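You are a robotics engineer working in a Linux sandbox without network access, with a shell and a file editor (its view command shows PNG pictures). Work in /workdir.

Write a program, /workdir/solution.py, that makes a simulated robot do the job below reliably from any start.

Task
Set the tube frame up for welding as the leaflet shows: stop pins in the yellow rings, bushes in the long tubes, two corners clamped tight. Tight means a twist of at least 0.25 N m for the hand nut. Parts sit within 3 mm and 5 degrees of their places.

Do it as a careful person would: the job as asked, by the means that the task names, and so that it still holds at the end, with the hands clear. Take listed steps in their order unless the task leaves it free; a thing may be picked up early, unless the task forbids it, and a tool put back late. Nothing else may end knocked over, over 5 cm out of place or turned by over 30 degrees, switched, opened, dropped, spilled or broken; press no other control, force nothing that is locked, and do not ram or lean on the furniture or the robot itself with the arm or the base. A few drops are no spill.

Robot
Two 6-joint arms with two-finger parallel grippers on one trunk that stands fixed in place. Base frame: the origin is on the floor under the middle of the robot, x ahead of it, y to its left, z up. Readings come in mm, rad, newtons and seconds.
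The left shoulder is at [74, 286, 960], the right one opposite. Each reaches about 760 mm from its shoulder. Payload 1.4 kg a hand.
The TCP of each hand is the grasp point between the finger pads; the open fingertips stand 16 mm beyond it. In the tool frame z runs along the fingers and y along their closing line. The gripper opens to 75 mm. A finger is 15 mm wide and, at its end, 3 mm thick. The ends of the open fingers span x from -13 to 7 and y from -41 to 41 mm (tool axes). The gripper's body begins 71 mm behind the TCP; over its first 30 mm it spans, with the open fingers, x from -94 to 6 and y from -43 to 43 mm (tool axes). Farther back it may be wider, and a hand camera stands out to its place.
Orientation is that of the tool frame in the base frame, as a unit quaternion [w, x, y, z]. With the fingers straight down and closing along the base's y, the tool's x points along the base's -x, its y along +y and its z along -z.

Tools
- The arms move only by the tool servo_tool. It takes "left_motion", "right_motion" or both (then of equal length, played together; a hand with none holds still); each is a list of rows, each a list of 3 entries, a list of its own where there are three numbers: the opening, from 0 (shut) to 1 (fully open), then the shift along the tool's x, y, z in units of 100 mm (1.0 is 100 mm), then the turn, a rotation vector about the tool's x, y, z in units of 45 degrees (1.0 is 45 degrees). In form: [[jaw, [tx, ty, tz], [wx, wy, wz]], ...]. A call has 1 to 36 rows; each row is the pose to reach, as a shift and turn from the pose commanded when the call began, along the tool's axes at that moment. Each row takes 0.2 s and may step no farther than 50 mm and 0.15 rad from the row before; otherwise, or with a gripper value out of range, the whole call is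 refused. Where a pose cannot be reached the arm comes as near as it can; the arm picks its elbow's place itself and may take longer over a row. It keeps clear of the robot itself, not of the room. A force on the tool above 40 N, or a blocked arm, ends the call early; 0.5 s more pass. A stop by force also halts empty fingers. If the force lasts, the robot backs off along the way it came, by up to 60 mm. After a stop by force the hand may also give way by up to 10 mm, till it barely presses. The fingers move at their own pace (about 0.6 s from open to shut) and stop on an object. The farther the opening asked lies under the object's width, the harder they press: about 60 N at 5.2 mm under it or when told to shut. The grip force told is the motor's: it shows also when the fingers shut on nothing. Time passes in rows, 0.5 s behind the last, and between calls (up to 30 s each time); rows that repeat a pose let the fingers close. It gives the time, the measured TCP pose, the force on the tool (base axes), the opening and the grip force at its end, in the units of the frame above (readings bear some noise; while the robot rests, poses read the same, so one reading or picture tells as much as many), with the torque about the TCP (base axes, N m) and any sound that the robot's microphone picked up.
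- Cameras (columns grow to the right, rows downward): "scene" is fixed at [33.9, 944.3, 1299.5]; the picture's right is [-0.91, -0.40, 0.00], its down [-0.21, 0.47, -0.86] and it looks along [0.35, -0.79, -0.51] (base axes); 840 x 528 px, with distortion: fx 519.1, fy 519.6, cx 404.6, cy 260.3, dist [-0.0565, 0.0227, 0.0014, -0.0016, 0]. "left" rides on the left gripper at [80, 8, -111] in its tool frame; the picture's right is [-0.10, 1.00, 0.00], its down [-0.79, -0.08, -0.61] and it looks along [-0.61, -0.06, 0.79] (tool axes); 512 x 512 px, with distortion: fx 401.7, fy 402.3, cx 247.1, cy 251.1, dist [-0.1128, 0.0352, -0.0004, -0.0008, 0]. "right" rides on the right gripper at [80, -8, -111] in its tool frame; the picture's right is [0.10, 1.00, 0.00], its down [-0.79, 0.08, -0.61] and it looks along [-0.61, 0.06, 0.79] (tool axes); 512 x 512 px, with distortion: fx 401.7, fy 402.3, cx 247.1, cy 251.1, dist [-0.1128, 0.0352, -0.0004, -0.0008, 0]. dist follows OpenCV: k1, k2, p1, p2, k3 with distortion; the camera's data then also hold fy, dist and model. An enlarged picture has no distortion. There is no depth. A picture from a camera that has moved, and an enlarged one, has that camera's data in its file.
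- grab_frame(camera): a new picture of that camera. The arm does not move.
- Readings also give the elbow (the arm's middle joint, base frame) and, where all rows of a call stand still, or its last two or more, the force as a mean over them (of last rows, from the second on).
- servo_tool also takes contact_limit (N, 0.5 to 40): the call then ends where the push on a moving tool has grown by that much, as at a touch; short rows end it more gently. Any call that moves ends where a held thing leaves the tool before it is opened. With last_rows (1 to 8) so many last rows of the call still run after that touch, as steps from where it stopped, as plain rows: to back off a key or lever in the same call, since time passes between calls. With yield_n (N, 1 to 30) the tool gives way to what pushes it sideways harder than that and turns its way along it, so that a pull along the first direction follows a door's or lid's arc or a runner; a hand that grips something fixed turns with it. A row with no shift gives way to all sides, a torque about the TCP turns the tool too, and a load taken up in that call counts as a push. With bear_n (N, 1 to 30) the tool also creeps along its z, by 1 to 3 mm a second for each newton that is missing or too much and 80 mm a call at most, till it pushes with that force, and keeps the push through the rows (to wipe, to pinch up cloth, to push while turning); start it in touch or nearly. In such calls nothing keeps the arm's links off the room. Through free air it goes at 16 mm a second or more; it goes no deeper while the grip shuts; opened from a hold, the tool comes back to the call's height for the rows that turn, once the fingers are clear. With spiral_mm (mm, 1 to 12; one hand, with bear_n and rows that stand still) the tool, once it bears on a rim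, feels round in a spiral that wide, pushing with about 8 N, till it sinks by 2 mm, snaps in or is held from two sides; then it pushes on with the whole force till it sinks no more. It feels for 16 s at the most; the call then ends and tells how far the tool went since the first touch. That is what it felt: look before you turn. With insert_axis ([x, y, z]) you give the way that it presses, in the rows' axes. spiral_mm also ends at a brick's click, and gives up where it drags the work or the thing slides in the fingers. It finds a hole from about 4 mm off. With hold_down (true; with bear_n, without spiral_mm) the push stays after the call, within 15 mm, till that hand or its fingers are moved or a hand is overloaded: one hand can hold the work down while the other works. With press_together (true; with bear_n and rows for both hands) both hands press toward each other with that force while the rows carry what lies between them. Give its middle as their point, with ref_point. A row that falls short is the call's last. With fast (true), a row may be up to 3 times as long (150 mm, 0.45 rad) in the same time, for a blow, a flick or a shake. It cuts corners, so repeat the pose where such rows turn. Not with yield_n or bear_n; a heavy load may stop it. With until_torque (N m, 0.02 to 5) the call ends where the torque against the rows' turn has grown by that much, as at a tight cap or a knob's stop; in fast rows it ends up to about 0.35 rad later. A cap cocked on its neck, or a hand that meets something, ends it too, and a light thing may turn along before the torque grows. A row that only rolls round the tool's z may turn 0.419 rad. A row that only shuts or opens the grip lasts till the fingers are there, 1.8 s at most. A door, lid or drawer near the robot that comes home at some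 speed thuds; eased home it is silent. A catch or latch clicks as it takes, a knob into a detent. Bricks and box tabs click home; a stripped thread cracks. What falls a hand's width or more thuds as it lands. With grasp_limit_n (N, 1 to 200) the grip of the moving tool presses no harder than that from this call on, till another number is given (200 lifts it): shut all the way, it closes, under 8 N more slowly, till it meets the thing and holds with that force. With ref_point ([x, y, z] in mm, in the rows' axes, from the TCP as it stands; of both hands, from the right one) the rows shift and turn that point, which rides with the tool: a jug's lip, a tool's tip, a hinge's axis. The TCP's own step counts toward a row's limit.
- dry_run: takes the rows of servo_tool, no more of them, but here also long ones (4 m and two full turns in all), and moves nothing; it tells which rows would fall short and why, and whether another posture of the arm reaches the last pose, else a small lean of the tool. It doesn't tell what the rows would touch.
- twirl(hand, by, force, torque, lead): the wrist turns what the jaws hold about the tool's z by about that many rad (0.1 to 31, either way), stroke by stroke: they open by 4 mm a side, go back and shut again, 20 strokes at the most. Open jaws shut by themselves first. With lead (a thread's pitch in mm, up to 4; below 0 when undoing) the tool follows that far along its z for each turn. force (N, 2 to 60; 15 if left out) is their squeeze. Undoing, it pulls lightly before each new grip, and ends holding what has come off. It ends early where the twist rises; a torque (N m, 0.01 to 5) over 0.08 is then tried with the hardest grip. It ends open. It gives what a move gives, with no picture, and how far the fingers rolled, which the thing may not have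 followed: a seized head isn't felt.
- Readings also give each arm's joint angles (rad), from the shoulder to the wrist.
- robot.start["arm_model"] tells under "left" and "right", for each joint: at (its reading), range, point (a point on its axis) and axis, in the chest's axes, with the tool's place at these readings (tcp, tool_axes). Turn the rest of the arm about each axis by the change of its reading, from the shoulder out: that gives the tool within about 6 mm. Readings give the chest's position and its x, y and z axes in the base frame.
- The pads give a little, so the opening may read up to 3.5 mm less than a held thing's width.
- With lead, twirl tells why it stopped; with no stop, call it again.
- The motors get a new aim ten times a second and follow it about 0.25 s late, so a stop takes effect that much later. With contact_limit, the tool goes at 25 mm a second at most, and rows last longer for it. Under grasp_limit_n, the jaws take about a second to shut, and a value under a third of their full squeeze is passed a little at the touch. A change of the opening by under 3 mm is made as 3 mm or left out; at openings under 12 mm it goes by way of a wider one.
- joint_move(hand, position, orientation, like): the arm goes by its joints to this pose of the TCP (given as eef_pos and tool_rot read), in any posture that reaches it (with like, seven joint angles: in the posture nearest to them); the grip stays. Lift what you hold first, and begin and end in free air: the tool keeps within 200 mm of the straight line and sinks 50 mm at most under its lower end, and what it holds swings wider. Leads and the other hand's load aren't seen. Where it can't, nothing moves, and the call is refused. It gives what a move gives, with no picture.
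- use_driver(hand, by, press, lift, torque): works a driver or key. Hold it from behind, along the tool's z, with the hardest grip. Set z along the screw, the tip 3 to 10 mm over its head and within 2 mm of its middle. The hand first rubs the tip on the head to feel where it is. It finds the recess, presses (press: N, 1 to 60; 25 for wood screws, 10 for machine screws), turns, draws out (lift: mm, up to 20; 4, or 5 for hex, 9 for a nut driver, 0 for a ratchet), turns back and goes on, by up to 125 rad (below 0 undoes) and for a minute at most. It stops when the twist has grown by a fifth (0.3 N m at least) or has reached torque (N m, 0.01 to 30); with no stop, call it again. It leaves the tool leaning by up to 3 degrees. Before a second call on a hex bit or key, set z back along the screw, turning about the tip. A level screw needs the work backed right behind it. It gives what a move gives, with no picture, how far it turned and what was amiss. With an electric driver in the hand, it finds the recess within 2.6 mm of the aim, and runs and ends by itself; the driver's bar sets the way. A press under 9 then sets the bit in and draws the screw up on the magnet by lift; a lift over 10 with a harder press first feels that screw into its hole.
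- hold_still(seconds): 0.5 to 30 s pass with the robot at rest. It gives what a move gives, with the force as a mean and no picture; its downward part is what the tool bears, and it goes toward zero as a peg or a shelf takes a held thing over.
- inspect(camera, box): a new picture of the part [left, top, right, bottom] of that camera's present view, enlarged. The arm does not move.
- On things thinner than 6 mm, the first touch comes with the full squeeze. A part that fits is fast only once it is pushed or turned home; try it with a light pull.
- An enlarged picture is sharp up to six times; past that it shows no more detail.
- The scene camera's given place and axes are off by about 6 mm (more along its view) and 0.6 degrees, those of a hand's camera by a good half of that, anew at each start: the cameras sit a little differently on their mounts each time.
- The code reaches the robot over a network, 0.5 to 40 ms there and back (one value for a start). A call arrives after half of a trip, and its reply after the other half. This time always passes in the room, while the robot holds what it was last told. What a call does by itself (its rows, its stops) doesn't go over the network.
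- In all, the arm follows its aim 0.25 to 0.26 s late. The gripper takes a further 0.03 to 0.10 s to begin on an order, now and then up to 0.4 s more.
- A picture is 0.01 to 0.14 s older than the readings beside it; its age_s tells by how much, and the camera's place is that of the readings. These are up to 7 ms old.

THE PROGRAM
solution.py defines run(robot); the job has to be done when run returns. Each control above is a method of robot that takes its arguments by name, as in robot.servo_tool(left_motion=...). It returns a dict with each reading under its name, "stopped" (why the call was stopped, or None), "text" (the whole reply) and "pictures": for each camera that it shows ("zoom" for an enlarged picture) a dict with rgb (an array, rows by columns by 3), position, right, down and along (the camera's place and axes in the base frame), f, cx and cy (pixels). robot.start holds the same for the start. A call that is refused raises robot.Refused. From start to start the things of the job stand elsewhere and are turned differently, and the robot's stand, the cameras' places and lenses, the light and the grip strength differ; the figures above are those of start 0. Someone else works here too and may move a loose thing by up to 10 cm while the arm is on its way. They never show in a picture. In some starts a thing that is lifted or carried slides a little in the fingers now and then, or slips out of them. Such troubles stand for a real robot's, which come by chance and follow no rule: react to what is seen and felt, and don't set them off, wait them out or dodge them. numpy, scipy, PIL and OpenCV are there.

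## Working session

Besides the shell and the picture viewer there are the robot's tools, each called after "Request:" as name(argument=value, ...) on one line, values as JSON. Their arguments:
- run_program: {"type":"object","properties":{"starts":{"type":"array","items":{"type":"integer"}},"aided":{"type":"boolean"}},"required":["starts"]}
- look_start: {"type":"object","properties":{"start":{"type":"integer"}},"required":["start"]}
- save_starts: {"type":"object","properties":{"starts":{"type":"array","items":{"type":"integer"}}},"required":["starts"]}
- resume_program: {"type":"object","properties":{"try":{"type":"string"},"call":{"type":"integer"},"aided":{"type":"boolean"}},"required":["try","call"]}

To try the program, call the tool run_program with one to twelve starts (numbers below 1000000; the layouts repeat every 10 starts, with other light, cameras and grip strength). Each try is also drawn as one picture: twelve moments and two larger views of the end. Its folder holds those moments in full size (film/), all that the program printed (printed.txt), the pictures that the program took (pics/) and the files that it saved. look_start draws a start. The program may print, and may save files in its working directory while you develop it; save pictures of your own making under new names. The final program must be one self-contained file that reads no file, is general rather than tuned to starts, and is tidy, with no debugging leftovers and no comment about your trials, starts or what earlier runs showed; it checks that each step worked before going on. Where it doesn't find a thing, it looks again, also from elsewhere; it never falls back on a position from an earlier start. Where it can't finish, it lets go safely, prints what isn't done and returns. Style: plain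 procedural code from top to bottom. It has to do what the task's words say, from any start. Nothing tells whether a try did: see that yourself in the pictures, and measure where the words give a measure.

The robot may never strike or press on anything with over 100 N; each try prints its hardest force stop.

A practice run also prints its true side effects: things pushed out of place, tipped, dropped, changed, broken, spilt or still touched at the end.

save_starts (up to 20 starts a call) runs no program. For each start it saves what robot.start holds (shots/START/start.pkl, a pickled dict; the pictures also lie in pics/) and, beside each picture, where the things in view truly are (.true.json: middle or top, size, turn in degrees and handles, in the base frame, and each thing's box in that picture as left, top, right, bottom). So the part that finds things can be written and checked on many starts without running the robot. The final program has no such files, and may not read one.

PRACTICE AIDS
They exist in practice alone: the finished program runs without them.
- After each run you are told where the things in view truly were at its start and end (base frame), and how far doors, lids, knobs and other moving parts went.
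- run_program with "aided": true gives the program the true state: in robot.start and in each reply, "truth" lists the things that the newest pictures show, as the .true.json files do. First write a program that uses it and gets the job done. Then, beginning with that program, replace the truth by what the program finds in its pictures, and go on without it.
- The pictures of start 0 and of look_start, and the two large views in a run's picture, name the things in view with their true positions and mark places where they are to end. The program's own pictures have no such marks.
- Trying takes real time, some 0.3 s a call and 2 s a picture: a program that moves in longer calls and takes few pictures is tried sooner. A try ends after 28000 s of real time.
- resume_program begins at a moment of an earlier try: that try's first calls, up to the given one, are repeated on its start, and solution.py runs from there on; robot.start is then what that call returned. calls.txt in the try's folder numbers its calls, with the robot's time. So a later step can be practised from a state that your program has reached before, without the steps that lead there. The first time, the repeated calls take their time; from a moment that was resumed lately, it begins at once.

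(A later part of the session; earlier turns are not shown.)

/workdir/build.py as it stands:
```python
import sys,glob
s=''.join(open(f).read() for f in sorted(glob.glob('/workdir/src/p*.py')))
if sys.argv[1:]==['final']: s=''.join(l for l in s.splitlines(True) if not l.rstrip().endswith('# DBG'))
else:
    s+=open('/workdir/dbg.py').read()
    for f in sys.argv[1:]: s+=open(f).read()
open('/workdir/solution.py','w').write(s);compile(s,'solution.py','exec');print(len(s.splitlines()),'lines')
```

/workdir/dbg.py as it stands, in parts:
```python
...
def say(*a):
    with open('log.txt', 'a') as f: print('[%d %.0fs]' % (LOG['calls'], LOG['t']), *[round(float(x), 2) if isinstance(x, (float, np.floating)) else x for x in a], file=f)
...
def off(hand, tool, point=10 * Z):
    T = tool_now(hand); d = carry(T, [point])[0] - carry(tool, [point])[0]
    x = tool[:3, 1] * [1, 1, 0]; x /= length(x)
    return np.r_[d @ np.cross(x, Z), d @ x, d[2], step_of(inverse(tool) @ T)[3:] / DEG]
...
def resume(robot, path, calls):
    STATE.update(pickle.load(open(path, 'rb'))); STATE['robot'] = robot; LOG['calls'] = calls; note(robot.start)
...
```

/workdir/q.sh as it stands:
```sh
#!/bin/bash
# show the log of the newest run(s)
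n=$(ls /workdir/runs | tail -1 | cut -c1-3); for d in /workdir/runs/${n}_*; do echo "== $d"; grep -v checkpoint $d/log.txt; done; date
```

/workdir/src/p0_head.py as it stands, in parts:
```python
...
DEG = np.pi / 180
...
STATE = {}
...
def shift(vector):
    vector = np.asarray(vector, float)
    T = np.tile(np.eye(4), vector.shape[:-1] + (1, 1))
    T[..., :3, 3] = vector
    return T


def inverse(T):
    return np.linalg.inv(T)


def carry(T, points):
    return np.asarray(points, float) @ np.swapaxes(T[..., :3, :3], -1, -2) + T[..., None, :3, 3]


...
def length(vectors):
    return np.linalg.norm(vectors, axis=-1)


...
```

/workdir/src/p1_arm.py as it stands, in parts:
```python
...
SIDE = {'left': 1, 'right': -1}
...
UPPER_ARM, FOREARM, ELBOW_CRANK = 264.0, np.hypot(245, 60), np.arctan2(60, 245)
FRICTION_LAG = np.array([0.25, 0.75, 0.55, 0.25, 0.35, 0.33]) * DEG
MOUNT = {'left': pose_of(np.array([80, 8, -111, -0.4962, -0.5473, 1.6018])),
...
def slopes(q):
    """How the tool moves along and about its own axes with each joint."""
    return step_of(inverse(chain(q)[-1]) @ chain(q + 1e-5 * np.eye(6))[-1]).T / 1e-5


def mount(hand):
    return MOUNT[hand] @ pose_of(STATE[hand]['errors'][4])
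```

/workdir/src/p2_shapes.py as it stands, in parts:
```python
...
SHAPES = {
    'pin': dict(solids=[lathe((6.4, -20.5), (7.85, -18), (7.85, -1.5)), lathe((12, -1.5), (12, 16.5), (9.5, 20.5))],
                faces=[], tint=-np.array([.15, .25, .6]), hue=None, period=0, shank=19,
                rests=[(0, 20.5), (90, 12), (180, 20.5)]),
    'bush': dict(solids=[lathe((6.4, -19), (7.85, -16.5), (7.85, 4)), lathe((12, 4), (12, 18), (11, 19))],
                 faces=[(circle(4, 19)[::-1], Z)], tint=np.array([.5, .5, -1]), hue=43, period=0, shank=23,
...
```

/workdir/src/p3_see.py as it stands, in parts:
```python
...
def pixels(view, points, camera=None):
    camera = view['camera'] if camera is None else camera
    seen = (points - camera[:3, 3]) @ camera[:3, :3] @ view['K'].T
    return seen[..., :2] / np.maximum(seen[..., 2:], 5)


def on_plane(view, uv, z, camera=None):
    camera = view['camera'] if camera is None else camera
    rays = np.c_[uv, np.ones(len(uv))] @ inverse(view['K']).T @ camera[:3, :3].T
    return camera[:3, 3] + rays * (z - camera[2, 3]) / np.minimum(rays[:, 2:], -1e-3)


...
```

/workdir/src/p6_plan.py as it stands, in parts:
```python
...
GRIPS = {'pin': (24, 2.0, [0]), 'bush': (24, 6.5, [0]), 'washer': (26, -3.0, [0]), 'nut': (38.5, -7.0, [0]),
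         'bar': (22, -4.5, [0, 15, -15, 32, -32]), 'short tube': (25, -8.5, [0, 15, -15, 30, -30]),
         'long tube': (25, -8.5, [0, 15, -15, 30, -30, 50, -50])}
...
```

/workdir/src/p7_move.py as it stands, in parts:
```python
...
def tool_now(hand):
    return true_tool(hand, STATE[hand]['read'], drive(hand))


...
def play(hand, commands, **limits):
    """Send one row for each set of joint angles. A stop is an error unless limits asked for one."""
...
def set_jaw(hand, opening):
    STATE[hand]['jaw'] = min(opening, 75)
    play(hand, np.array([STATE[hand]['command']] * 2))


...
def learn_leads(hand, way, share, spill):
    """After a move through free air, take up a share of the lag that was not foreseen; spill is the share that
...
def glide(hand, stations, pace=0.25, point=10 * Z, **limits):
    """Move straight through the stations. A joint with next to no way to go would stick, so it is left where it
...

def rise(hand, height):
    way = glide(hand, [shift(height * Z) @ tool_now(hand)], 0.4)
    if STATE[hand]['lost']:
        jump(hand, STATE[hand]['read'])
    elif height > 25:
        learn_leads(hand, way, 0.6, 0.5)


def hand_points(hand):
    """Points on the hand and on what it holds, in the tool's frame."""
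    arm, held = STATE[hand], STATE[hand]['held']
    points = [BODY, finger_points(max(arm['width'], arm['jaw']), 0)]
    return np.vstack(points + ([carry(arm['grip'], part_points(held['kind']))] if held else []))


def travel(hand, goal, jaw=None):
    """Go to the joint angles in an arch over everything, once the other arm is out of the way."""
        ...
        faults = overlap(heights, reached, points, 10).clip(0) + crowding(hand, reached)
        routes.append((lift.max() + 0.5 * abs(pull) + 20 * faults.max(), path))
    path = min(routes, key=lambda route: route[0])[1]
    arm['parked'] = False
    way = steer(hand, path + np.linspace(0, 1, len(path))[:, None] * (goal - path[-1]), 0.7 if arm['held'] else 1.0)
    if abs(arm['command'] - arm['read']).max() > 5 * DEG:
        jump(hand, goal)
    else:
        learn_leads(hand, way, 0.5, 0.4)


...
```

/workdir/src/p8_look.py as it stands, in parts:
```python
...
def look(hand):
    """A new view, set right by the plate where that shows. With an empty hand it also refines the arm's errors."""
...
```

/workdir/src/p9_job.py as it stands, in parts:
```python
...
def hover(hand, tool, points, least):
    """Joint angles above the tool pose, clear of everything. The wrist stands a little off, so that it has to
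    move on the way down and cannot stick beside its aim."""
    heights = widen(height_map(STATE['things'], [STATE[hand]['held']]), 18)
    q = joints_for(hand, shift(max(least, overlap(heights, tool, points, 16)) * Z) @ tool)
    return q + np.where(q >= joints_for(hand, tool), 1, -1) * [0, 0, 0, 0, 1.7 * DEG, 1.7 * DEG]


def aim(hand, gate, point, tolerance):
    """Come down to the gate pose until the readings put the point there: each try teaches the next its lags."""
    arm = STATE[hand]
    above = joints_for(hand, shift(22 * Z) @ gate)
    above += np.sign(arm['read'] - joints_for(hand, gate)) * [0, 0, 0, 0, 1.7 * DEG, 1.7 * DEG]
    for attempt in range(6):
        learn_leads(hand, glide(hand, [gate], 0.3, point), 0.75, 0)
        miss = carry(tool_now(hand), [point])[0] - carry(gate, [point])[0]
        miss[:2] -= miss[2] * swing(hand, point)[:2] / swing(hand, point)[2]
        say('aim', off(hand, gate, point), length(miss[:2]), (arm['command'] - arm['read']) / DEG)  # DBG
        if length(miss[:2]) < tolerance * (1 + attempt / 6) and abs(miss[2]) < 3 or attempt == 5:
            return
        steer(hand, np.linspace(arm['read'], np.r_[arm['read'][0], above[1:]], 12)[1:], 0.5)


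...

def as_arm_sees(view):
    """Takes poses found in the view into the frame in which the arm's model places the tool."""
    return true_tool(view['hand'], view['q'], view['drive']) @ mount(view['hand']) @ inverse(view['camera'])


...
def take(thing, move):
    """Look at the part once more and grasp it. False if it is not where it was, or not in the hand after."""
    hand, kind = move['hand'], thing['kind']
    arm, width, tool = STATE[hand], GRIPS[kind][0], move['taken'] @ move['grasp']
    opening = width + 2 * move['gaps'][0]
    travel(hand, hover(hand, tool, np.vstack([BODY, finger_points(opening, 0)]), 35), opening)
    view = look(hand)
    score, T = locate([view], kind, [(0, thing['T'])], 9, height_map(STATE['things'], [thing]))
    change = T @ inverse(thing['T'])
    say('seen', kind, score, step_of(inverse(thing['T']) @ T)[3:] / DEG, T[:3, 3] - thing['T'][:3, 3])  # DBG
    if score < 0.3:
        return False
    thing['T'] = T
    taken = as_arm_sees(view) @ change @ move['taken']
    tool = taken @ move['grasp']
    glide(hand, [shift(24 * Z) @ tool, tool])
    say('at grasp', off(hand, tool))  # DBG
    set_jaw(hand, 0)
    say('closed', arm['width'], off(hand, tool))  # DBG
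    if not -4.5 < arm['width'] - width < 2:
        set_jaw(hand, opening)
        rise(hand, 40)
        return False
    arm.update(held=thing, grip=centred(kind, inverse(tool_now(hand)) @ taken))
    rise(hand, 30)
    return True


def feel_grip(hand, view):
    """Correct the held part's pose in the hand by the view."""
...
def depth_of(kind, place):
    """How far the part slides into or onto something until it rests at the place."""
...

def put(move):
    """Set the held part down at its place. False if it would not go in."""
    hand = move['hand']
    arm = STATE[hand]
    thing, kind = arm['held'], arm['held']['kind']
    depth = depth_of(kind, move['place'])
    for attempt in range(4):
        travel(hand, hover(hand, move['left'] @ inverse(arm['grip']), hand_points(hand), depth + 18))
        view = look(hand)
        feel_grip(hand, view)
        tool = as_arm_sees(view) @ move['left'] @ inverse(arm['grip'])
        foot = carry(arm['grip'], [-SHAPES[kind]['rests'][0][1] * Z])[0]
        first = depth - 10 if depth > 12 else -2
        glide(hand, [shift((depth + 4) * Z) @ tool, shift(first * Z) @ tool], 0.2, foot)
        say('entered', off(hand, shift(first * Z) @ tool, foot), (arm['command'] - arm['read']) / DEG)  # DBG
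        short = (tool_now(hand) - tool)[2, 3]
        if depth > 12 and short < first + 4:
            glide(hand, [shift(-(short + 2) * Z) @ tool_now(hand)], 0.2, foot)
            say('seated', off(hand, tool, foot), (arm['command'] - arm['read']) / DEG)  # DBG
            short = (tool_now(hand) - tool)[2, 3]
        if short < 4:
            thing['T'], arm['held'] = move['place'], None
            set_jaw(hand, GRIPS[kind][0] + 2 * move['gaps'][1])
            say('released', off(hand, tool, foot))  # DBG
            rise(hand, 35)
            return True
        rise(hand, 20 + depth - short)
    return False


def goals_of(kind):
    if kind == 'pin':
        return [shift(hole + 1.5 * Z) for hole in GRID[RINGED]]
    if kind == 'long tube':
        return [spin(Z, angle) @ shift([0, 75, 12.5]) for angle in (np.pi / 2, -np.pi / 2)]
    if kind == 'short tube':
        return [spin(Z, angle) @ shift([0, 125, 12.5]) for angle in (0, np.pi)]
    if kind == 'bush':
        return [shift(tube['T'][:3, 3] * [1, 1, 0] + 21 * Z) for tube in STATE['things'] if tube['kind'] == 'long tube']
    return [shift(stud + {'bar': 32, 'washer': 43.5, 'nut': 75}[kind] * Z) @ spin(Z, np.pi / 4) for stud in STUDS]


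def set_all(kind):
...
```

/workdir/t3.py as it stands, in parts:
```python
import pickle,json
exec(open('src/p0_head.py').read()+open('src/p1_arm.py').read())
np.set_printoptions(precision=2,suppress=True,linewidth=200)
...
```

Request:
resume_program(try="009_start1", call=83)

```text
start 1: the program ran to its end; ended at 235 s after 99 calls; force stops 0; side effects: none; picture: runs/015_start1/film.png
truly, at the start (base frame, mm): stop pin middle [541.0, -132.0, 760.0], turned -175.0 degrees; stop pin middle [216.0, -325.0, 760.0], turned -23.0 degrees; stop pin middle [246.0, -605.0, 760.0], turned -60.0 degrees; stop pin middle [360.0, -516.0, 760.0], turned 117.0 degrees; stop pin middle [393.0, -661.0, 760.0], turned -72.0 degrees; stop pin middle [545.0, -694.0, 760.0], turned -104.0 degrees; stop pin middle [310.0, -542.0, 760.0], turned -137.0 degrees; stop pin middle [397.0, -530.0, 752.0], turned 111.0 degrees; long tube middle [414.0, 91.0, 752.0], turned 180.0 degrees; long tube middle [380.0, 20.0, 752.0], turned -5.0 degrees; short tube middle [440.0, 313.0, 752.0], turned -137.0 degrees; short tube middle [500.0, 167.0, 752.0], turned -21.0 degrees; bronze bush middle [597.0, -565.0, 759.0], turned -21.0 degrees; clamp bar middle [435.0, -753.0, 747.0], turned -110.0 degrees; thick washer middle [337.0, -719.0, 744.0], turned -161.0 degrees; bronze bush middle [301.0, -397.0, 759.0], turned -28.0 degrees
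truly, at the end (base frame, mm): stop pin middle [541.0, -132.0, 760.0], turned -175.0 degrees; stop pin middle [216.0, -325.0, 760.0], turned -23.0 degrees; stop pin middle [246.0, -605.0, 760.0], turned -60.0 degrees; stop pin middle [360.0, -516.0, 760.0], turned 117.0 degrees; stop pin middle [393.0, -661.0, 760.0], turned -72.0 degrees; stop pin middle [545.0, -694.0, 760.0], turned -104.0 degrees; stop pin middle [310.0, -542.0, 760.0], turned -137.0 degrees; stop pin middle [397.0, -530.0, 752.0], turned 111.0 degrees; long tube middle [414.0, 91.0, 752.0], turned 180.0 degrees; long tube middle [380.0, 20.0, 752.0], turned -5.0 degrees; short tube middle [440.0, 313.0, 752.0], turned -137.0 degrees; short tube middle [500.0, 167.0, 752.0], turned -21.0 degrees; bronze bush middle [597.0, -565.0, 759.0], turned -21.0 degrees; clamp bar middle [435.0, -753.0, 747.0], turned -110.0 degrees; thick washer middle [337.0, -719.0, 744.0], turned -161.0 degrees; bronze bush middle [301.0, -397.0, 759.0], turned -28.0 degrees
```

```bash
cd /workdir; ./q.sh | cut -d']' -f2- | tr -s ' '
```

```text
== /workdir/runs/015_start1
 start [ 0.09 0.08 -0.01 0.02 0.08 -0.01] [12.82 38.16 70.9 71.49 91.09 -2.8 ] [-0.15 0.32 -0.47]
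 z-1 [ 0.1 0.22 0.04 0. 0.07 -0.01] [12.81 38.1 71.4 70.87 91.1 -2.81] [-0.51 0.33 -1.53]
 z-1 [ 0.12 0.21 0.29 -0.21 0.07 0. ] [12.79 38.19 71.7 70.45 91.11 -2.82] [-0.81 0.42 -2.55]
 z-1 [ 0.04 0.3 0.22 -0.16 0.06 -0.02] [12.87 38.19 72.3 69.78 91.11 -2.79] [-0.69 -0.09 -2.86]
 z-1 [ 0.09 0.49 -0.2 0. 0.08 -0.01] [12.82 38.11 73.24 68.99 91.1 -2.8 ] [ 0.29 0.46 -2.4 ]
 z-1 [ 0.09 0.58 -0.13 -0.02 0.07 -0.01] [12.82 38.13 73.68 68.39 91.1 -2.81] [-0.09 0.4 -3.25]
 z-1 [ 0.1 0.61 0.38 -0.24 0.1 -0. ] [12.81 38.21 73.67 68. 91.08 -2.81] [-1.62 0.03 -5.46]
 z-1 [ 0.11 0.75 -0.15 -0.02 0.1 -0. ] [12.8 38.19 74.69 67.17 91.07 -2.81] [-0.24 0.4 -4.3 ]
 z-1 [ 0.04 0.88 -0.08 -0.03 0.08 -0.02] [12.86 38.19 75.1 66.57 91.09 -2.8 ] [-0.65 -0.1 -5.37]
 z-1 [ 0.03 0.79 0.08 -0.17 0.08 -0.1 ] [12.88 38.41 75.4 66.12 91.09 -2.71] [-0.73 -0.32 -5.5 ]
 z-1 [ 0.02 0.66 0.4 -0.27 0.08 -0.1 ] [12.89 38.69 75.53 65.62 91.09 -2.71] [-1.72 -0.62 -5.87]
 z-1 [ 0.02 0.71 0.18 -0.15 0.08 -0.1 ] [12.88 38.79 76.2 64.9 91.09 -2.71] [-1.28 -0.45 -5.31]
 z-1 [-0.02 0.75 0.04 0.04 0.09 -0.08] [12.93 38.91 76.77 64.12 91.09 -2.74] [-1.38 -0.76 -4.9 ]
 hold [-0.01 0.74 0.03 0.04 0.08 -0.08] [12.92 38.92 76.78 64.13 91.09 -2.74] [-1.33 -0.7 -4.84]
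 z+1 [ 0. 0.61 -0.42 0.44 0.06 -0.11] [12.91 38.89 76.8 64.31 91.12 -2.7 ] [-0.57 -0.37 -2.09]
 z+1 [-0.01 0.45 -0.56 0.26 0.06 -0.08] [12.92 38.9 76.5 65.08 91.11 -2.74] [ 1.13 -0.04 -0.69]
 z+1 [-0.01 0.32 -0.82 0.46 0.07 -0.08] [12.91 38.89 76.3 65.48 91.1 -2.74] [1.77 0.09 1.21]
 z+1 [ 0.09 0.18 -0.77 0.44 0.09 -0.01] [12.82 38.9 75.78 66.11 91.08 -2.8 ] [1.65 0.71 1.96]
 z+1 [ 0.02 0.04 -0.78 0.55 0.04 -0.03] [12.88 38.9 75.32 66.6 91.13 -2.78] [1.48 0.35 2.95]
 z+1 [ 0.04 -0.08 -0.96 0.54 0.05 -0.03] [12.87 38.9 75. 67.22 91.12 -2.79] [2.47 0.64 4.3 ]
 z+1 [ 0.03 -0.19 -0.51 0.39 0.05 -0.03] [12.88 38.9 74.06 67.98 91.13 -2.78] [1.05 0.28 3.38]
 z+1 [ 0.1 -0.25 -0.69 0.45 0.06 -0.01] [12.8 38.84 73.73 68.54 91.11 -2.81] [1.6 0.91 4.39]
 z+1 [ 0. -0.33 -0.8 0.62 0.05 -0. ] [12.9 38.82 73.32 69. 91.12 -2.81] [1.6 0.24 5.43]
 z+1 [ 0.06 -0.49 -0.86 0.53 0.09 -0.02] [12.85 38.89 72.84 69.71 91.08 -2.8 ] [2.31 0.63 6.58]
 z+1 [ 0.06 -0.5 -0.98 0.69 0.09 -0.02] [12.85 38.82 72.42 70.18 91.08 -2.8 ] [2.19 0.6 7.27]
 z+1 [ 0.01 -0.58 -0.66 0.51 0.09 0. ] [12.9 38.83 71.54 71. 91.08 -2.81] [1.53 0.13 6.5 ]
 hold [ 0.02 -0.56 -0.62 0.42 0.09 0.01] [12.89 38.8 71.51 71.09 91.08 -2.82] [1.7 0.28 6.14]
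 J1+1 [ 0.14 -0.58 -0.52 0.29 0.1 -0. ] [12.92 38.83 71.4 71.22 91.07 -2.81] [1.64 1.03 5.84]
 J1+1 [ 0.2 -0.56 -0.53 0.38 0.09 -0.11] [13.01 38.81 71.41 71.12 91.08 -2.71] [1.21 1.29 5.82]
 J1+1 [ 0.19 -0.56 -0.52 0.2 0.07 0.07] [13.16 38.8 71.4 71.31 91.1 -2.88] [1.83 1.62 5.56]
 J1+1 [ 0.21 -0.56 -0.53 0.22 0.07 0.1 ] [13.3 38.8 71.41 71.28 91.11 -2.91] [1.74 1.74 5.61]
 J1+1 [ 0.36 -0.55 -0.52 0.22 0.06 0.1 ] [13.3 38.79 71.4 71.28 91.11 -2.91] [1.47 2.74 5.54]
 J1+1 [ 0.28 -0.56 -0.4 0.11 0.06 0.1 ] [13.52 38.8 71.28 71.39 91.11 -2.91] [1.49 2.22 5.1 ]
 J1+1 [ 0.29 -0.58 -0.04 -0.05 0.09 0.1 ] [13.66 38.82 70.93 71.55 91.08 -2.91] [0.56 1.99 3.84]
 J1-1 [ 0.2 -0.53 -0.09 0. 0.1 0.12] [13.61 38.77 70.98 71.51 91.07 -2.93] [0.68 1.36 3.72]
 J1-1 [ 0.03 -0.53 -0. -0. 0.1 0.1 ] [13.62 38.78 70.88 71.51 91.07 -2.92] [0.54 0.14 3.44]
 J1-1 [-0.07 -0.55 -0.02 -0.03 0.09 0.12] [13.58 38.79 70.9 71.54 91.08 -2.94] [ 0.9 -0.46 3.58]
 J1-1 [-0.06 -0.57 -0.02 -0.01 0.1 0.1 ] [13.42 38.81 70.9 71.52 91.07 -2.91] [ 0.81 -0.43 3.7 ]
 J1-1 [-0.11 -0.56 -0.01 0.01 0.1 -0.02] [13.31 38.8 70.89 71.49 91.07 -2.79] [ 0.75 -0.88 3.62]
 J1-1 [-0.14 -0.55 -0.02 0.2 0.09 -0.02] [13.2 38.79 70.9 71.31 91.08 -2.79] [ 0.11 -1.27 3.78]
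 J1-1 [-0.2 -0.55 0.02 0.13 0.09 0.09] [13.11 38.79 70.87 71.37 91.09 -2.9 ] [ 0.25 -1.52 3.59]
 J2+1 [-0.2 -0.16 -0.01 -0.01 0.09 -0.02] [13.11 38.81 70.89 71.52 91.08 -2.79] [ 0.61 -1.53 1.07]
 J2+1 [-0.18 0.28 -0.21 0.29 0.05 0.06] [13.09 38.76 71.09 71.21 91.12 -2.87] [-0.27 -1.41 -0.83]
 J2+1 [-0.18 0.62 -0.26 0.1 0.09 -0.02] [13.09 38.82 71.14 71.4 91.08 -2.8 ] [ 0.4 -1.43 -2.97]
 J2+1 [-0.17 0.95 -0.22 0.12 0.08 -0.01] [13.08 38.89 71.1 71.39 91.09 -2.8 ] [-0.2 -1.48 -5.2 ]
 J2+1 [-0.16 0.52 -0.02 -0.17 0.08 0.06] [13.07 39.73 70.9 71.68 91.09 -2.88] [ 0.47 -1.19 -3.38]
 J2+1 [-0.18 0.94 -0.11 0.12 0.07 -0.02] [13.08 39.7 70.99 71.38 91.1 -2.8 ] [-0.8 -1.64 -5.53]
 J2+1 [-0.2 0.55 -0.2 -0.08 0.07 -0.03] [13.11 40.49 71.08 71.59 91.1 -2.78] [ 0.9 -1.42 -2.92]
 J2-1 [-0.18 0.15 -0.23 0.11 0.05 0.02] [13.09 40.49 71.11 71.4 91.12 -2.83] [ 0.73 -1.24 -0.08]
 J2-1 [-0.26 -0.17 -0.24 0.1 -0.09 -0.01] [13.17 40.41 71.12 71.41 91.26 -2.8 ] [ 1.22 -1.25 1.96]
 J2-1 [-0.17 -0.58 -0.13 -0.01 -0.02 -0.02] [13.08 40.42 71.01 71.52 91.19 -2.79] [ 1.55 -0.81 4.13]
 J2-1 [-0.19 -0.78 -0.01 0.4 -0.03 0.09] [13.1 40.22 70.89 71.11 91.21 -2.9 ] [-0.47 -1.27 5.39]
 J2-1 [-0.19 -1.06 -0.19 0.04 -0.02 0.09] [13.1 40.1 71.07 71.47 91.19 -2.9 ] [ 2.1 -0.7 7.47]
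 J2-1 [-0.18 -1.15 -0.09 -0.09 -0.07 0.09] [13.09 39.79 70.97 71.6 91.24 -2.9 ] [ 2.18 -0.49 7.57]
 J2-1 [-0.09 -1.03 0.02 -0.11 -0.04 0.08] [13. 39.27 70.86 71.62 91.21 -2.9 ] [ 1.5 -0.11 6.42]
 J3+1 [-0.19 -0.67 0.07 0.1 -0.02 0.09] [13.1 38.92 71.11 71.4 91.19 -2.91] [ 0.16 -1.16 4.12]
 J3+1 [-0.21 -0.74 0.38 -0.18 -0.04 0.08] [13.12 38.98 71.1 71.69 91.21 -2.9 ] [ 0.02 -1.25 3.2 ]
 J3+1 [-0.19 -0.67 -0.03 0.09 -0.04 0.09] [13.09 38.91 71.81 71.42 91.21 -2.91] [ 0.7 -0.93 4.41]
 J3+1 [-0.2 -0.45 -0.16 -0.21 -0.05 0.08] [13.11 38.69 72.24 71.71 91.23 -2.9 ] [ 2.26 -0.61 3.18]
 J3+1 [-0.2 -0.41 0.08 0.01 -0.06 0.08] [13.11 38.65 72.3 71.5 91.23 -2.9 ] [ 0.25 -1.08 2.3 ]
 J3+1 [-0.22 -0.43 0.09 0.12 -0.05 0.08] [13.12 38.68 72.59 71.38 91.22 -2.89] [-0.18 -1.31 2.52]
 J3+1 [-0.16 -0.38 -0.13 0.29 -0.01 0.06] [13.06 38.63 73.11 71.22 91.18 -2.88] [ 0.04 -0.96 3.11]
 J3-1 [-0.18 -0.37 -0.43 0.28 -0.01 0.09] [13.09 38.62 73.12 71.23 91.19 -2.9 ] [ 1.52 -0.77 4.08]
 J3-1 [-0.13 -0.41 -0.41 0.12 -0.01 0.11] [13.03 38.65 72.8 71.39 91.18 -2.92] [ 2.01 -0.29 4.1 ]
 J3-1 [-0.19 -0.4 -0.03 -0.14 -0.07 0.09] [13.1 38.64 72.11 71.64 91.24 -2.9 ] [ 1.31 -0.73 2.48]
 J3-1 [-0.16 -0.42 -0.27 -0.06 -0.04 0.06] [13.06 38.66 72.05 71.57 91.21 -2.88] [ 2.11 -0.43 3.52]
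 J3-1 [-0.18 -0.37 0.08 -0.12 -0.06 0.09] [13.09 38.61 71.4 71.62 91.23 -2.91] [ 0.69 -0.86 1.98]
 J3-1 [-0.18 -0.42 -0.08 -0.26 -0.06 0.09] [13.09 38.66 71.26 71.76 91.23 -2.91] [ 2.01 -0.54 2.7 ]
 J3-1 [-0.18 -0.36 0.01 -0.28 -0.03 0.1 ] [13.09 38.61 70.87 71.79 91.2 -2.91] [ 1.69 -0.72 2.06]
 J4+1 [-0.1 -0.39 -0.01 0.09 -0.02 0.08] [13.01 38.64 70.89 71.62 91.19 -2.9 ] [ 0.16 -0.55 2.62]
 J4+1 [-0.11 -0.36 -0.08 0.31 -0.02 0.08] [13.02 38.6 70.97 71.6 91.19 -2.89] [-0.4 -0.77 2.87]
 J4+1 [-0.17 -0.39 0. 0.08 -0.02 0.1 ] [13.08 38.63 70.88 72.03 91.19 -2.91] [ 0.27 -0.99 2.56]
 J4+1 [-0.13 -0.36 -0.07 0.3 -0.01 0.11] [13.04 38.6 70.96 72.01 91.18 -2.92] [-0.38 -0.87 2.81]
 J4+1 [-0.12 -0.41 -0.03 0.08 -0.04 0.11] [13.03 38.65 70.91 72.42 91.21 -2.93] [ 0.29 -0.56 2.73]
 J4+1 [-0.1 -0.41 -0.03 -0.02 -0.02 0.08] [13.01 38.65 70.92 72.73 91.19 -2.89] [ 0.75 -0.4 2.66]
 J4+1 [-0.08 -0.36 -0.1 0.2 -0.03 0.09] [12.99 38.6 70.98 72.71 91.2 -2.9 ] [ 0.04 -0.36 2.8 ]
 J4-1 [-0.09 -0.41 -0.02 -0.12 -0.02 0.08] [13. 38.66 70.9 72.83 91.2 -2.9 ] [ 1.04 -0.22 2.56]
 J4-1 [-0.08 -0.36 -0.09 0.03 -0.04 0.09] [12.99 38.6 70.97 72.48 91.21 -2.9 ] [ 0.7 -0.25 2.58]
 J4-1 [-0.09 -0.39 -0.01 -0.28 -0.03 0.08] [13. 38.64 70.89 72.58 91.2 -2.9 ] [ 1.63 -0.08 2.27]
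 J4-1 [-0.12 -0.4 -0.03 -0.35 -0.02 0.07] [13.03 38.65 70.91 72.46 91.19 -2.89] [ 2.07 -0.23 2.34]
 J4-1 [-0.24 -0.34 0.19 -0.5 -0.03 0.07] [13.14 38.59 70.69 72.41 91.21 -2.88] [ 1.8 -1.06 1.07]
 J4-1 [-0.1 -0.37 0.18 -0.49 -0.05 0.08] [13.01 38.61 70.7 72.19 91.22 -2.89] [ 1.63 -0.14 1.31]
 J4-1 [-0.09 -0.37 0.19 -0.4 -0.02 0.09] [13. 38.61 70.69 71.91 91.19 -2.9 ] [ 1.22 -0.2 1.33]
 J5+1 [-0.07 -0.37 0.19 -0.41 0.17 0.09] [12.98 38.61 70.69 71.91 91.2 -2.91] [ 1.35 -0.64 1.35]
 J5+1 [-0.09 -0.37 0.19 -0.41 0.27 0.09] [13. 38.61 70.69 71.92 91.31 -2.9 ] [ 1.46 -1.02 1.38]
 J5+1 [-0.07 -0.37 0.2 -0.38 0.46 0.09] [12.98 38.61 70.68 71.88 91.32 -2.91] [ 1.38 -1.47 1.39]
 J5+1 [-0.1 -0.31 -0.24 0.28 0.2 0.08] [13.01 38.55 71.12 71.22 91.77 -2.9 ] [ 0.46 -1.1 3.06]
 J5+1 [ 0. -0.37 -0.22 0.24 0.47 0.12] [12.91 38.62 71.1 71.26 91.7 -2.93] [ 0.64 -1.16 3.43]
 J5+1 [-0.05 -0.37 -0.21 0.24 0.66 0.1 ] [12.96 38.61 71.09 71.27 91.71 -2.92] [ 0.83 -2.07 3.4 ]
 J5+1 [-0.08 -0.37 0.02 -0.27 0.45 0.13] [12.99 38.62 70.87 71.77 92.12 -2.94] [ 1.76 -1.42 2.18]
 J5-1 [-0.1 -0.37 0.02 -0.27 0.25 0.12] [13.01 38.61 70.86 71.78 92.12 -2.93] [ 1.63 -0.98 2.09]
 J5-1 [ 0. -0.35 0.01 0.1 0.12 0.12] [12.91 38.6 70.88 71.4 92.05 -2.93] [-0.04 -0.28 2.34]
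 J5-1 [-0.08 -0.36 0. 0.11 -0.08 0.09] [12.99 38.6 70.88 71.4 92.05 -2.91] [-0.06 -0.25 2.38]
 J5-1 [-0.05 -0.36 0. 0.11 -0.17 0.1 ] [12.96 38.6 70.88 71.4 91.94 -2.92] [-0.16 0.2 2.36]
 J5-1 [-0.09 -0.36 -0. 0.1 -0.36 0.09] [12.99 38.6 70.88 71.41 91.93 -2.9 ] [-0.18 0.5 2.33]
 J5-1 [ 0. -0.35 0.01 0.1 -0.51 0.08] [12.9 38.59 70.87 71.4 91.88 -2.89] [-0.48 1.5 2.24]
 J5-1 [-0.13 -0.35 0.01 0.08 -0.6 -0. ] [13.04 38.6 70.88 71.43 91.77 -2.81] [-0.21 0.84 2.24]
 before [-0.13 -0.35 0.01 0.08 -0.6 -0. ] [13.04 38.6 70.88 71.43 91.77 -2.81] [-0.21 0.84 2.24]
 jumped [-0.19 -0.33 0.02 0.1 -0.61 -0.02] [13.1 38.58 70.87 71.41 91.78 -2.79] [-0.27 0.41 2.1 ]
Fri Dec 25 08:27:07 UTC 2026
```

```bash
cd /workdir; python3 - <<'E'
import re
s=open('src/p7_move.py').read()
s=s.replace('''def rise(hand, height):''','''def levers(hand, point):
    """How the point of the tool moves with each joint, per rad."""
    effect = slopes(STATE[hand]['read'])
    return tool_now(hand)[:3, :3] @ (effect[:3] + np.cross(effect[3:].T, point).T)


def gap_to(hand, goal, point):
    return carry(goal, [point])[0] - carry(tool_now(hand), [point])[0]


def trim(hand, goal, point, tolerance, slant=Z, rounds=5):
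    """Bring the point of the tool to its place in the goal pose by small moves of elbow and wrist, which stick
    least. A miss along slant, which rises by 1, counts for little."""
    arm = STATE[hand]
    for _ in range(rounds):
        miss = gap_to(hand, goal, point)
        miss -= slant * np.clip(miss[2], -tolerance[1], tolerance[1])
        say('  trim', miss, (arm['command'] - arm['read']) / DEG)  # DBG
        if length(miss) < tolerance[0]:
            return
        effect = levers(hand, point) * [0, 0, abs(miss[2]) > 0.3, 1, 1, 0]
        change = np.linalg.lstsq(effect, miss, rcond=1e-3)[0]
        change *= abs(change) * length(effect.T) > 0.45
        slack = np.select([change > 0, change < 0], arm['leads'] - arm['command'] + arm['read'])
        play(hand, (arm['command'] + 0.8 * change + 0.55 * slack * (slack * change > 0))[None])


def rise(hand, height):''')
s=s.replace('''        learn_leads(hand, way, 0.6, 0.5)''','''        learn_leads(hand, way, 0.5, 0.4)''')
open('src/p7_move.py','w').write(s)
s=open('src/p1_arm.py').read()
s=s.replace("FRICTION_LAG = np.array([0.25, 0.75, 0.55, 0.25, 0.35, 0.33]) * DEG","FRICTION_LAG = np.array([0.2, 0.7, 0.38, 0.25, 0.38, 0.33]) * DEG")
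open('src/p1_arm.py','w').write(s)
s=open('src/p9_job.py').read()
a=s.index('def aim(');b=s.index('def as_arm_sees')
s=s[:a]+s[b:]
s=s.replace('''    glide(hand, [shift(24 * Z) @ tool, tool])
''','''    pad = 10 * Z
    glide(hand, [shift(24 * Z) @ tool], 0.3)
    trim(hand, shift(24 * Z) @ tool, pad, (move['gaps'][0] / 3, 4))
    glide(hand, [tool])
    trim(hand, tool, pad, (1.3, 1))
''')
a=s.index('def put(');b=s.index('def goals_of')
s=s[:a]+'''def dip(hand, mouth, foot):
    """Aim the foot of the held part from just above the mouth pose and let it down by the shoulder alone."""
    arm = STATE[hand]
    learn_leads(hand, glide(hand, [shift(7 * Z) @ mouth], 0.3, foot), 0.4, 0.2)
    swing = levers(hand, foot)[:, 1]
    trim(hand, shift(5 * swing / swing[2]) @ mouth, foot, (0.7, 3), swing / swing[2])
    before = off(hand, mouth, foot)  # DBG
    down = (gap_to(hand, mouth, foot)[2] - 8) / swing[2] + arm['leads'][0, 1] - arm['command'][1] + arm['read'][1]
    play(hand, arm['command'] + np.outer([0.3, 0.5, 0.7, 0.85, 1], down * np.eye(6)[1]))
    say('  dip', before[:3], off(hand, mouth, foot), (arm['command'] - arm['read']) / DEG)  # DBG


def insert(hand, left, tool, depth):
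    """Slide the held part into its hole or onto its stud. After each miss a picture tells how to aim better."""
    arm = STATE[hand]
    foot_of_part = -SHAPES[arm['held']['kind']]['rests'][0][1] * Z
    target = carry(left, [foot_of_part])[0] + depth * Z
    for attempt in range(8):
        foot = carry(arm['grip'], [foot_of_part])[0]
        dip(hand, shift(depth * Z) @ tool, foot)
        glide(hand, [shift((gap_to(hand, tool, foot)[2] - 1) * Z) @ tool_now(hand)], 0.25, foot)
        say('  pushed', off(hand, tool, foot), (arm['command'] - arm['read']) / DEG)  # DBG
        if gap_to(hand, tool, foot)[2] > 6 - depth:
            return True
        view = look(hand)
        feel_grip(hand, view)
        seen = carry(view['camera'] @ inverse(mount(hand)) @ arm['grip'], [foot_of_part])
        miss = on_plane(view, pixels(view, seen), target[2])[0] - target
        say('  MISS', miss, seen[0] - target)  # DBG
        tool = shift(-0.7 * miss) @ tool
        rise(hand, 14)
    return False


def put(move):
    """Set the held part down at its place. False if it would not go in."""
    hand = move['hand']
    arm = STATE[hand]
    thing, kind = arm['held'], arm['held']['kind']
    depth = depth_of(kind, move['place'])
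    travel(hand, hover(hand, move['left'] @ inverse(arm['grip']), hand_points(hand), depth + 25))
    view = look(hand)
    feel_grip(hand, view)
    tool = as_arm_sees(view) @ move['left'] @ inverse(arm['grip'])
    foot = carry(arm['grip'], [-SHAPES[kind]['rests'][0][1] * Z])[0]
    if depth:
        if not insert(hand, move['left'], tool, depth):
            return False
    else:
        glide(hand, [shift(8 * Z) @ tool], 0.3, foot)
        trim(hand, shift(8 * Z) @ tool, foot, (1, 3))
        glide(hand, [shift(-3 * Z) @ tool], 0.25, foot)
    thing['T'], arm['held'] = move['place'], None
    set_jaw(hand, GRIPS[kind][0] + 2 * move['gaps'][1])
    say('released', off(hand, tool, foot))  # DBG
    rise(hand, 35)
    return True


'''+s[b:]
open('src/p9_job.py','w').write(s)
E
cat > r.py <<'E'
def _run(robot):
    resume(robot, '/workdir/st1b.pkl', 83)
    for h in SIDE: STATE[h]['leads'] = np.outer([1, -1], FRICTION_LAG)
    set_all('pin')
E
python3 build.py r.py
```

```text
1446 lines
```

Request:
resume_program(try="009_start1", call=83)

```text
start 1: the program ran to its end; ended at 340 s after 113 calls; force stops 0; side effects: none; picture: runs/016_start1/film.png
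truly, at the start (base frame, mm): stop pin middle [541.0, -132.0, 760.0], turned -175.0 degrees; stop pin middle [216.0, -325.0, 760.0], turned -23.0 degrees; stop pin middle [246.0, -605.0, 760.0], turned -60.0 degrees; stop pin middle [360.0, -516.0, 760.0], turned 117.0 degrees; stop pin middle [393.0, -661.0, 760.0], turned -72.0 degrees; stop pin middle [545.0, -694.0, 760.0], turned -104.0 degrees; stop pin middle [310.0, -542.0, 760.0], turned -137.0 degrees; stop pin middle [397.0, -530.0, 752.0], turned 111.0 degrees; long tube middle [414.0, 91.0, 752.0], turned 180.0 degrees; long tube middle [380.0, 20.0, 752.0], turned -5.0 degrees; short tube middle [440.0, 313.0, 752.0], turned -137.0 degrees; short tube middle [500.0, 167.0, 752.0], turned -21.0 degrees; bronze bush middle [597.0, -565.0, 759.0], turned -21.0 degrees; clamp bar middle [435.0, -753.0, 747.0], turned -110.0 degrees; thick washer middle [337.0, -719.0, 744.0], turned -161.0 degrees; bronze bush middle [301.0, -397.0, 759.0], turned -28.0 degrees
truly, at the end (base frame, mm): stop pin middle [480.0, -100.0, 775.0], turned 5.0 degrees; stop pin middle [280.0, -300.0, 775.0], turned -113.0 degrees; stop pin middle [299.0, -596.0, 752.0], turned 53.0 degrees; stop pin middle [330.0, -350.0, 775.0], turned -172.0 degrees; stop pin middle [480.0, -300.0, 775.0], turned 78.0 degrees; stop pin middle [545.0, -694.0, 760.0], turned -104.0 degrees; stop pin middle [397.0, -530.0, 752.0], turned 111.0 degrees; long tube middle [414.0, 91.0, 752.0], turned 180.0 degrees; long tube middle [380.0, 20.0, 752.0], turned -5.0 degrees; short tube middle [440.0, 313.0, 752.0], turned -137.0 degrees; short tube middle [500.0, 167.0, 752.0], turned -21.0 degrees; bronze bush middle [597.0, -565.0, 759.0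], turned -21.0 degrees; clamp bar middle [435.0, -753.0, 747.0], turned -110.0 degrees; thick washer middle [337.0, -719.0, 744.0], turned -161.0 degrees; bronze bush middle [301.0, -397.0, 759.0], turned -28.0 degrees; clamp bar middle [373.0, -571.0, 747.0], turned -154.0 degrees
way = steer(hand, path + np.linspace(0, 1, len(path))[:, None] * (goal - path[-1]), 0.7 if arm['held'] else 1.0)
  File "solution.py", line 950, in steer
    if play(hand, np.stack([np.interp(at, ends, column) for column in commands.T], 1), **limits):
       ~~~~^^^^^^^^^^^^^^^^^^^^^^^^^^^^^^^^^^^^^^^^^^^^^^^^^^^^^^^^^^^^^^^^^^^^^^^^^^^^^^^^^^^^^
  File "solution.py", line 921, in play
    raise RuntimeError(f"the {hand} arm stopped: {reply['stopped']}")
RuntimeError: the right arm stopped: stopped in row 6 (right hand): the held thing left the tool; the commanded pose is now the measured one
```

```bash
cd /workdir; ./q.sh | tr -s ' ' | cut -c1-170
```

```text
== /workdir/runs/016_start1
[83 0s] MOVE pin [-164. -126.] [-100. -100.] right 0.0 [0/0>0/0 gaps [8, 8]]
[85 162s] sight [-0.13 0.5 -0.17 0.07 -0.04 -0.06]
[85 162s] seen pin 0.67 [-0. -0. 0.] [-0.12 1.77 0.57]
[86 164s] trim [ 2.31 -1.22 0. ] [-0.01 0.4 0.18 -0.26 -0.23 0.3 ]
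[87 166s] trim [2.77 0.02 0.42] [ 0.16 0.17 0.39 -0.4 -0.32 0.16]
[88 167s] trim [ 1.15 -0.42 1.01] [ 0.39 -0.02 -0.06 -0.29 -0.04 0.4 ]
[89 167s] trim [ 1.25 -0.75 0.59] [ 0.16 0.1 -0.54 0.13 0.16 0.19]
[90 168s] trim [-0.93 -0.47 0. ] [ 0.25 0.02 -0.23 -0.06 0.44 0.4 ]
[90 168s] at grasp [ 0.47 -0.93 -0.73 -0.44 -0.12 0.01]
[91 169s] closed 22.9 [ 0.45 -0.96 -0.55 -0.38 -0.13 0.01]
[94 176s] sight [-0.08 -0.15 -0.3 0.06 0.04 -0.04]
[94 176s] grip 0.73 (0.7076372279519498, np.float64(0.54)) [ 1.03 0.2 -0.87 -0.21 -0.51 0. ]
[95 178s] trim [6.14 0.55 0. ] [-0.08 0.12 0.21 -0.08 -0.22 0.39]
[96 179s] trim [1.7 0.33 0. ] [-0.08 0.04 0.2 -0.22 -0.19 0.28]
[97 179s] trim [-1.08 0.27 0. ] [ 0.04 -0.1 0.19 -0.01 0.04 0.29]
[98 180s] trim [-0.41 0.5 0. ] [ 0.06 -0.06 -0.04 0.45 0.03 0.29]
[99 182s] dip [ 3. -0.49 2.94] [-0.05 -0.01 -7.23 -0.31 1.21 0.46] [0.01 0.35 0.39 1.05 0.02 0.19]
[100 183s] pushed [ 0.52 0.46 -0.2 -0.29 1.06 0.33] [-0.06 0.49 0.29 -0.18 0.01 0.17]
[101 184s] released [-0.18 0.54 -0.85 -0.3 1.26 0.33]
[103 186s] sight [-0.1 0.6 -0.19 0.02 0.09 -0.15]
[103 186s] MOVE pin [162.41 68.81] [100. 100.] right 0.1 [0/0>0/0 gaps [8, 8]]
[105 191s] sight [-0.89 -0.48 -0.34 0.05 -0.04 0.08]
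[105 191s] seen pin 0.91 [ 0. 0. -0.] [-1.18 -1.65 0.61]
[106 193s] trim [-0.63 0.44 0. ] [ 0.04 0.47 0.88 -0.61 -0.43 0.46]
[107 195s] trim [-1.36 0.43 0. ] [ 0.04 0.81 0.11 -0.01 -0.43 0.29]
[108 196s] trim [2.89 0.91 2.27] [ 0.06 0.36 0.03 -0.19 -0.35 0.29]
[109 196s] trim [-0.96 -0.94 0. ] [ 0.01 0.3 0.23 -0.28 -0.36 0.2 ]
[110 197s] trim [-1.57 0.27 0. ] [0.1 0.45 0.03 0.32 0.14 0.25]
[111 198s] trim [2.38 0.42 0. ] [ 0.05 0.34 0. -0.13 -0.25 0.29]
[112 198s] at grasp [-0.27 0.29 -1.67 0.15 -0.35 0.14]
[113 200s] closed 22.8 [ 0.01 0.02 -1.63 0.26 -0.37 0.17]
[117 211s] sight [-0.66 0.66 -0.05 0.06 -0.02 0.02]
[117 211s] grip 0.06 (0.6744699694939487, np.float64(0.5294117647058824)) [-0.65 0.23 -1.16 -0.09 1.16 -0. ]
[118 213s] trim [ 2.06 -2.27 -1.74] [ 0.05 -0.86 0.4 -0.21 -0.4 0.21]
[119 214s] trim [ 1.59 -1.48 0. ] [ 0.06 -0.81 0.15 -0.09 0.39 0.21]
[120 214s] trim [ 1.1 -0.74 0. ] [ 0.08 -0.87 0.19 -0.24 0.73 0.23]
[121 215s] trim [-0.84 0.13 0. ] [ 0.06 -0.81 0.07 0.02 0.41 0.22]
[122 216s] trim [1.6 0.58 0. ] [ 0.09 -0.9 0.07 -0.23 0.21 0.23]
[124 218s] dip [ 1.56 -2.1 7.39] [ 0.24 0.29 -4.96 0.37 0.81 -0.41] [ 0.08 0.82 -0.26 0.44 0.22 0.22]
[125 220s] pushed [ 0.74 0.23 0.3 0.61 0.7 -0.4 ] [ 0.04 0.64 -0.21 0.07 0.2 0.13]
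[126 221s] released [ 1.05 0.32 0.4 0.65 0.75 -0.46]
[128 223s] sight [-0.03 0.44 -0.14 -0.03 -0.03 0.05]
[128 223s] MOVE pin [ -17.79 -314.75] [ -50. -150.] right 0.1 [0/0>0/0 gaps [8, 8]]
[131 231s] seen pin 0.81 [ 0. -0. -0.] [-1.59 -2.75 0.57]
[132 233s] trim [-0.74 1.06 0. ] [-0.12 0.56 0.18 0.06 0.39 -0.48]
[133 234s] trim [ 0.65 -0.39 0. ] [-0.13 0.4 0.29 -0.38 0.24 -0.19]
[133 234s] at grasp [-0.59 -0.48 0.75 1.06 -0.46 -0.55]
[134 236s] closed 22.8 [-0.04 -0.94 0.61 0.93 -0.45 -0.37]
[137 242s] sight [ 0.5 -0.15 0.01 0.01 0.08 0.09]
[137 242s] grip 0.96 (0.9870432097669991, np.float64(0.5294117647058824)) [ 0.37 0.24 -1.09 -0.22 -0.17 0. ]
[138 243s] trim [ 3.74 -1.47 0. ] [ 0.2 0.07 0.41 -0.02 0.71 -0.46]
[139 244s] trim [ 1.13 -0.2 0. ] [ 0.12 0.03 -0.08 0.39 0.6 -0.18]
[140 245s] trim [-0.6 0.8 0. ] [ 0.08 0.01 -0.12 0.45 0.32 -0.15]
[141 246s] trim [-0.24 0.05 0. ] [ 0.05 0. -0.1 0.52 0.04 -0.01]
[142 247s] dip [ 2.56 -0.47 3.46] [-0.81 -1.3 -6.16 -0.29 0.84 -0.16] [ 0.22 0.69 -0.02 1.06 0.03 0.08]
[143 249s] pushed [-0.42 -1.22 -0.14 -0.37 0.8 -0.21] [ 0.24 0.37 0.34 -0.09 0.1 0.16]
[144 250s] released [-0.07 -0.44 -0.33 -0.25 0.76 -0.37]
[146 252s] sight [-0.19 0.78 -0.02 0.05 0.04 -0.22]
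[146 252s] MOVE pin [ -68.48 -340.7 ] [ 50. -150.] right 0.1 [0/0>0/0 gaps [8, 8]]
[149 259s] seen pin 0.88 [ 0. -0. 0.] [-1.99 -1.42 0.47]
[150 261s] trim [ 0.97 -0.29 0. ] [-0.16 0.36 0.47 -0.38 0.39 -0.39]
[151 263s] trim [ 0.31 0.36 -0.26] [-0.13 0.41 0.67 -0.52 0.19 -0.38]
[151 263s] at grasp [ 0.45 0.15 1.26 -0.17 -1.09 0. ]
[152 264s] closed 22.6 [ 1.15 0.53 1.23 -0.24 -1.04 -0.14]
[156 277s] sight [ 0.16 0.26 0.24 -0.21 -0.05 0.1 ]
[156 277s] grip 0.71 (0.7247929137058884, np.float64(0.5686274509803921)) [ 0.59 0.15 -1.08 0.21 0.08 -0.01]
[157 279s] trim [ 3.47 -1.84 0. ] [ 0.12 0.26 0.5 -0.41 0.22 0.58]
[158 280s] trim [ 2.17 -1.41 0. ] [ 0.06 0.19 0.16 -0.26 0.6 0.19]
[159 281s] trim [ 1.63 -0.5 0. ] [ 0.11 0.14 0.18 -0.52 0.85 0.28]
[160 281s] trim [ 0.17 -0.01 0. ] [ 0.08 0.16 0.15 -0.42 0.76 0.2 ]
[161 283s] dip [-0.13 -2.77 6.03] [-0.02 0.55 -8.02 -0.61 0.15 -0.04] [ 0. 0.34 -0.09 0.56 0.49 0.22]
[162 284s] pushed [-0.94 0.68 -0.42 -0.38 0.16 -0. ] [ 0.07 0.51 0.1 -0.01 0.49 0.32]
[163 286s] released [-1.93 1.08 -0.52 -0.41 0.09 0.2 ]
[165 287s] sight [ 0.46 0.13 0.11 -0.07 -0.06 0.08]
[165 287s] MOVE pin [ 12.84 -461.42] [ 100. -100.] right 0.2 [0/0>0/0 gaps [8, 8]]
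[168 297s] seen pin 0.87 [0. 0. 0.] [ 0.85 1.14 -0.03]
[169 298s] trim [4.16 2.89 0. ] [-0.01 0.16 0.43 -0.13 0.34 -0.21]
[170 299s] trim [2.95 1.81 0. ] [ 0.02 0.13 0.43 -0.14 -0.32 -0.21]
[171 300s] trim [1.02 0.54 0. ] [ 0.03 0.14 0.4 -0.29 -0.36 0. ]
[172 302s] trim [-1.53 1.04 -2.13] [-0.02 0.8 0.13 -0.09 -0.31 0.09]
[173 302s] trim [ 0.92 -1.38 2.03] [-0.04 0.68 -0.33 0.35 0.08 0. ]
[174 303s] trim [ 1.31 -2.58 2.07] [-0.06 0.6 -0.58 0.18 0.12 0.11]
[175 304s] trim [0.19 0.05 0.44] [-0.04 0.49 -0.36 0.08 0.43 0.12]
[175 304s] at grasp [ 0.19 -0.05 -1.44 0.08 0.59 0.08]
[176 305s] closed 22.8 [ 0.14 0.5 -0.44 0.19 0.56 0.08]
[180 315s] sight [ 0.32 -0.21 0.39 -0. 0.02 0.11]
[180 315s] grip 0.03 (0.854903997469138, np.float64(0.52)) [-0.81 0.24 -1.46 -0.01 -0.31 0.01]
[181 317s] trim [ 0.41 -0.79 0. ] [ 0.07 -0.05 0.79 -0.16 -0.19 0.31]
[182 318s] trim [ 0.92 -0.49 0. ] [ 0.08 -0.08 0.66 -0.15 0.19 0.31]
[183 318s] trim [-0.16 -0.22 0. ] [ 0.05 -0.07 0.55 -0.05 0.23 0.3 ]
[184 320s] dip [2.8 0.14 6.21] [-0.21 -0.27 -5.78 0.15 0.47 0.1 ] [0.04 0.6 0.06 0.77 0.09 0.29]
[185 322s] pushed [ 1.07 -1.26 1.67 0.11 -0.15 0.25] [ 0.13 0.71 -0.03 0.23 0.12 0.28]
[186 322s] released [ 1.01 -0.64 1.66 0.16 -0.14 0.13]
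[188 324s] sight [ 0.29 -1.28 0.03 0. 0.03 0.13]
[188 324s] MOVE pin [-134.45 -405.46] [-100. 100.] right 0.3 [0/0>0/0 gaps [8, 8]]
[191 332s] seen pin 0.96 [ 0. -0. -0.] [-0.46 0.03 0.7 ]
[192 334s] trim [ 0.46 -1.11 0. ] [-0.1 0.26 0.31 -0.53 0.54 -0.54]
[193 335s] trim [0.37 0.23 0. ] [-0.02 0.2 0.85 -0.72 0.54 -0.16]
[193 335s] at grasp [ 0.43 0.09 0.93 0.19 0.02 -0.09]
[194 336s] closed 22.8 [-0.05 -0.43 0.2 0.17 0.04 -0.15]
[196 340s] REPLY right joints allow a turn about the tool's z of: [0.349, -3.665] | stopped in row 6 (right hand): the held thing left the tool; the commanded pose is now
[196 340s] Traceback (most recent call last):
 File "solution.py", line 1440, in run
 try: _run(Counted(robot))
 ~~~~^^^^^^^^^^^^^^^^
 File "solution.py", line 1446, in _run
 set_all('pin')
 ~~~~~~~^^^^^^^
 File "solution.py", line 1380, in set_all
 if not put(move):
 ~~~^^^^^^
 File "solution.py", line 1333, in put
 travel(hand, hover(hand, move['left'] @ inverse(arm['grip']), hand_points(hand), depth + 25))
 ~~~~~~^^^^^^^^^^^^^^^^^^^^^^^^^^^^^^^^^^^^^^^^^^^^^^^^^^^^^^^^^^^^^^^^^^^^^^^^^^^^^^^^^^^^^^^
 File "solution.py", line 1057, in travel
 way = steer(hand, path + np.linspace(0, 1, len(path))[:, None] * (goal - path[-1]), 0.7 if arm['held'] else 1.0)
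 File "solution.py", line 950, in steer
 if play(hand, np.stack([np.interp(at, ends, column) for column in commands.T], 1), **limits):
 ~~~~^^^^^^^^^^^^^^^^^^^^^^^^^^^^^^^^^^^^^^^^^^^^^^^^^^^^^^^^^^^^^^^^^^^^^^^^^^^^^^^^^^^^^
 File "solution.py", line 921, in play
 raise RuntimeError(f"the {hand} arm stopped: {reply['stopped']}")
RuntimeError: the right arm stopped: stopped in row 6 (right hand): the held thing left the tool; the commanded pose is now the measured one

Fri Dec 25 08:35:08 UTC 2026
```

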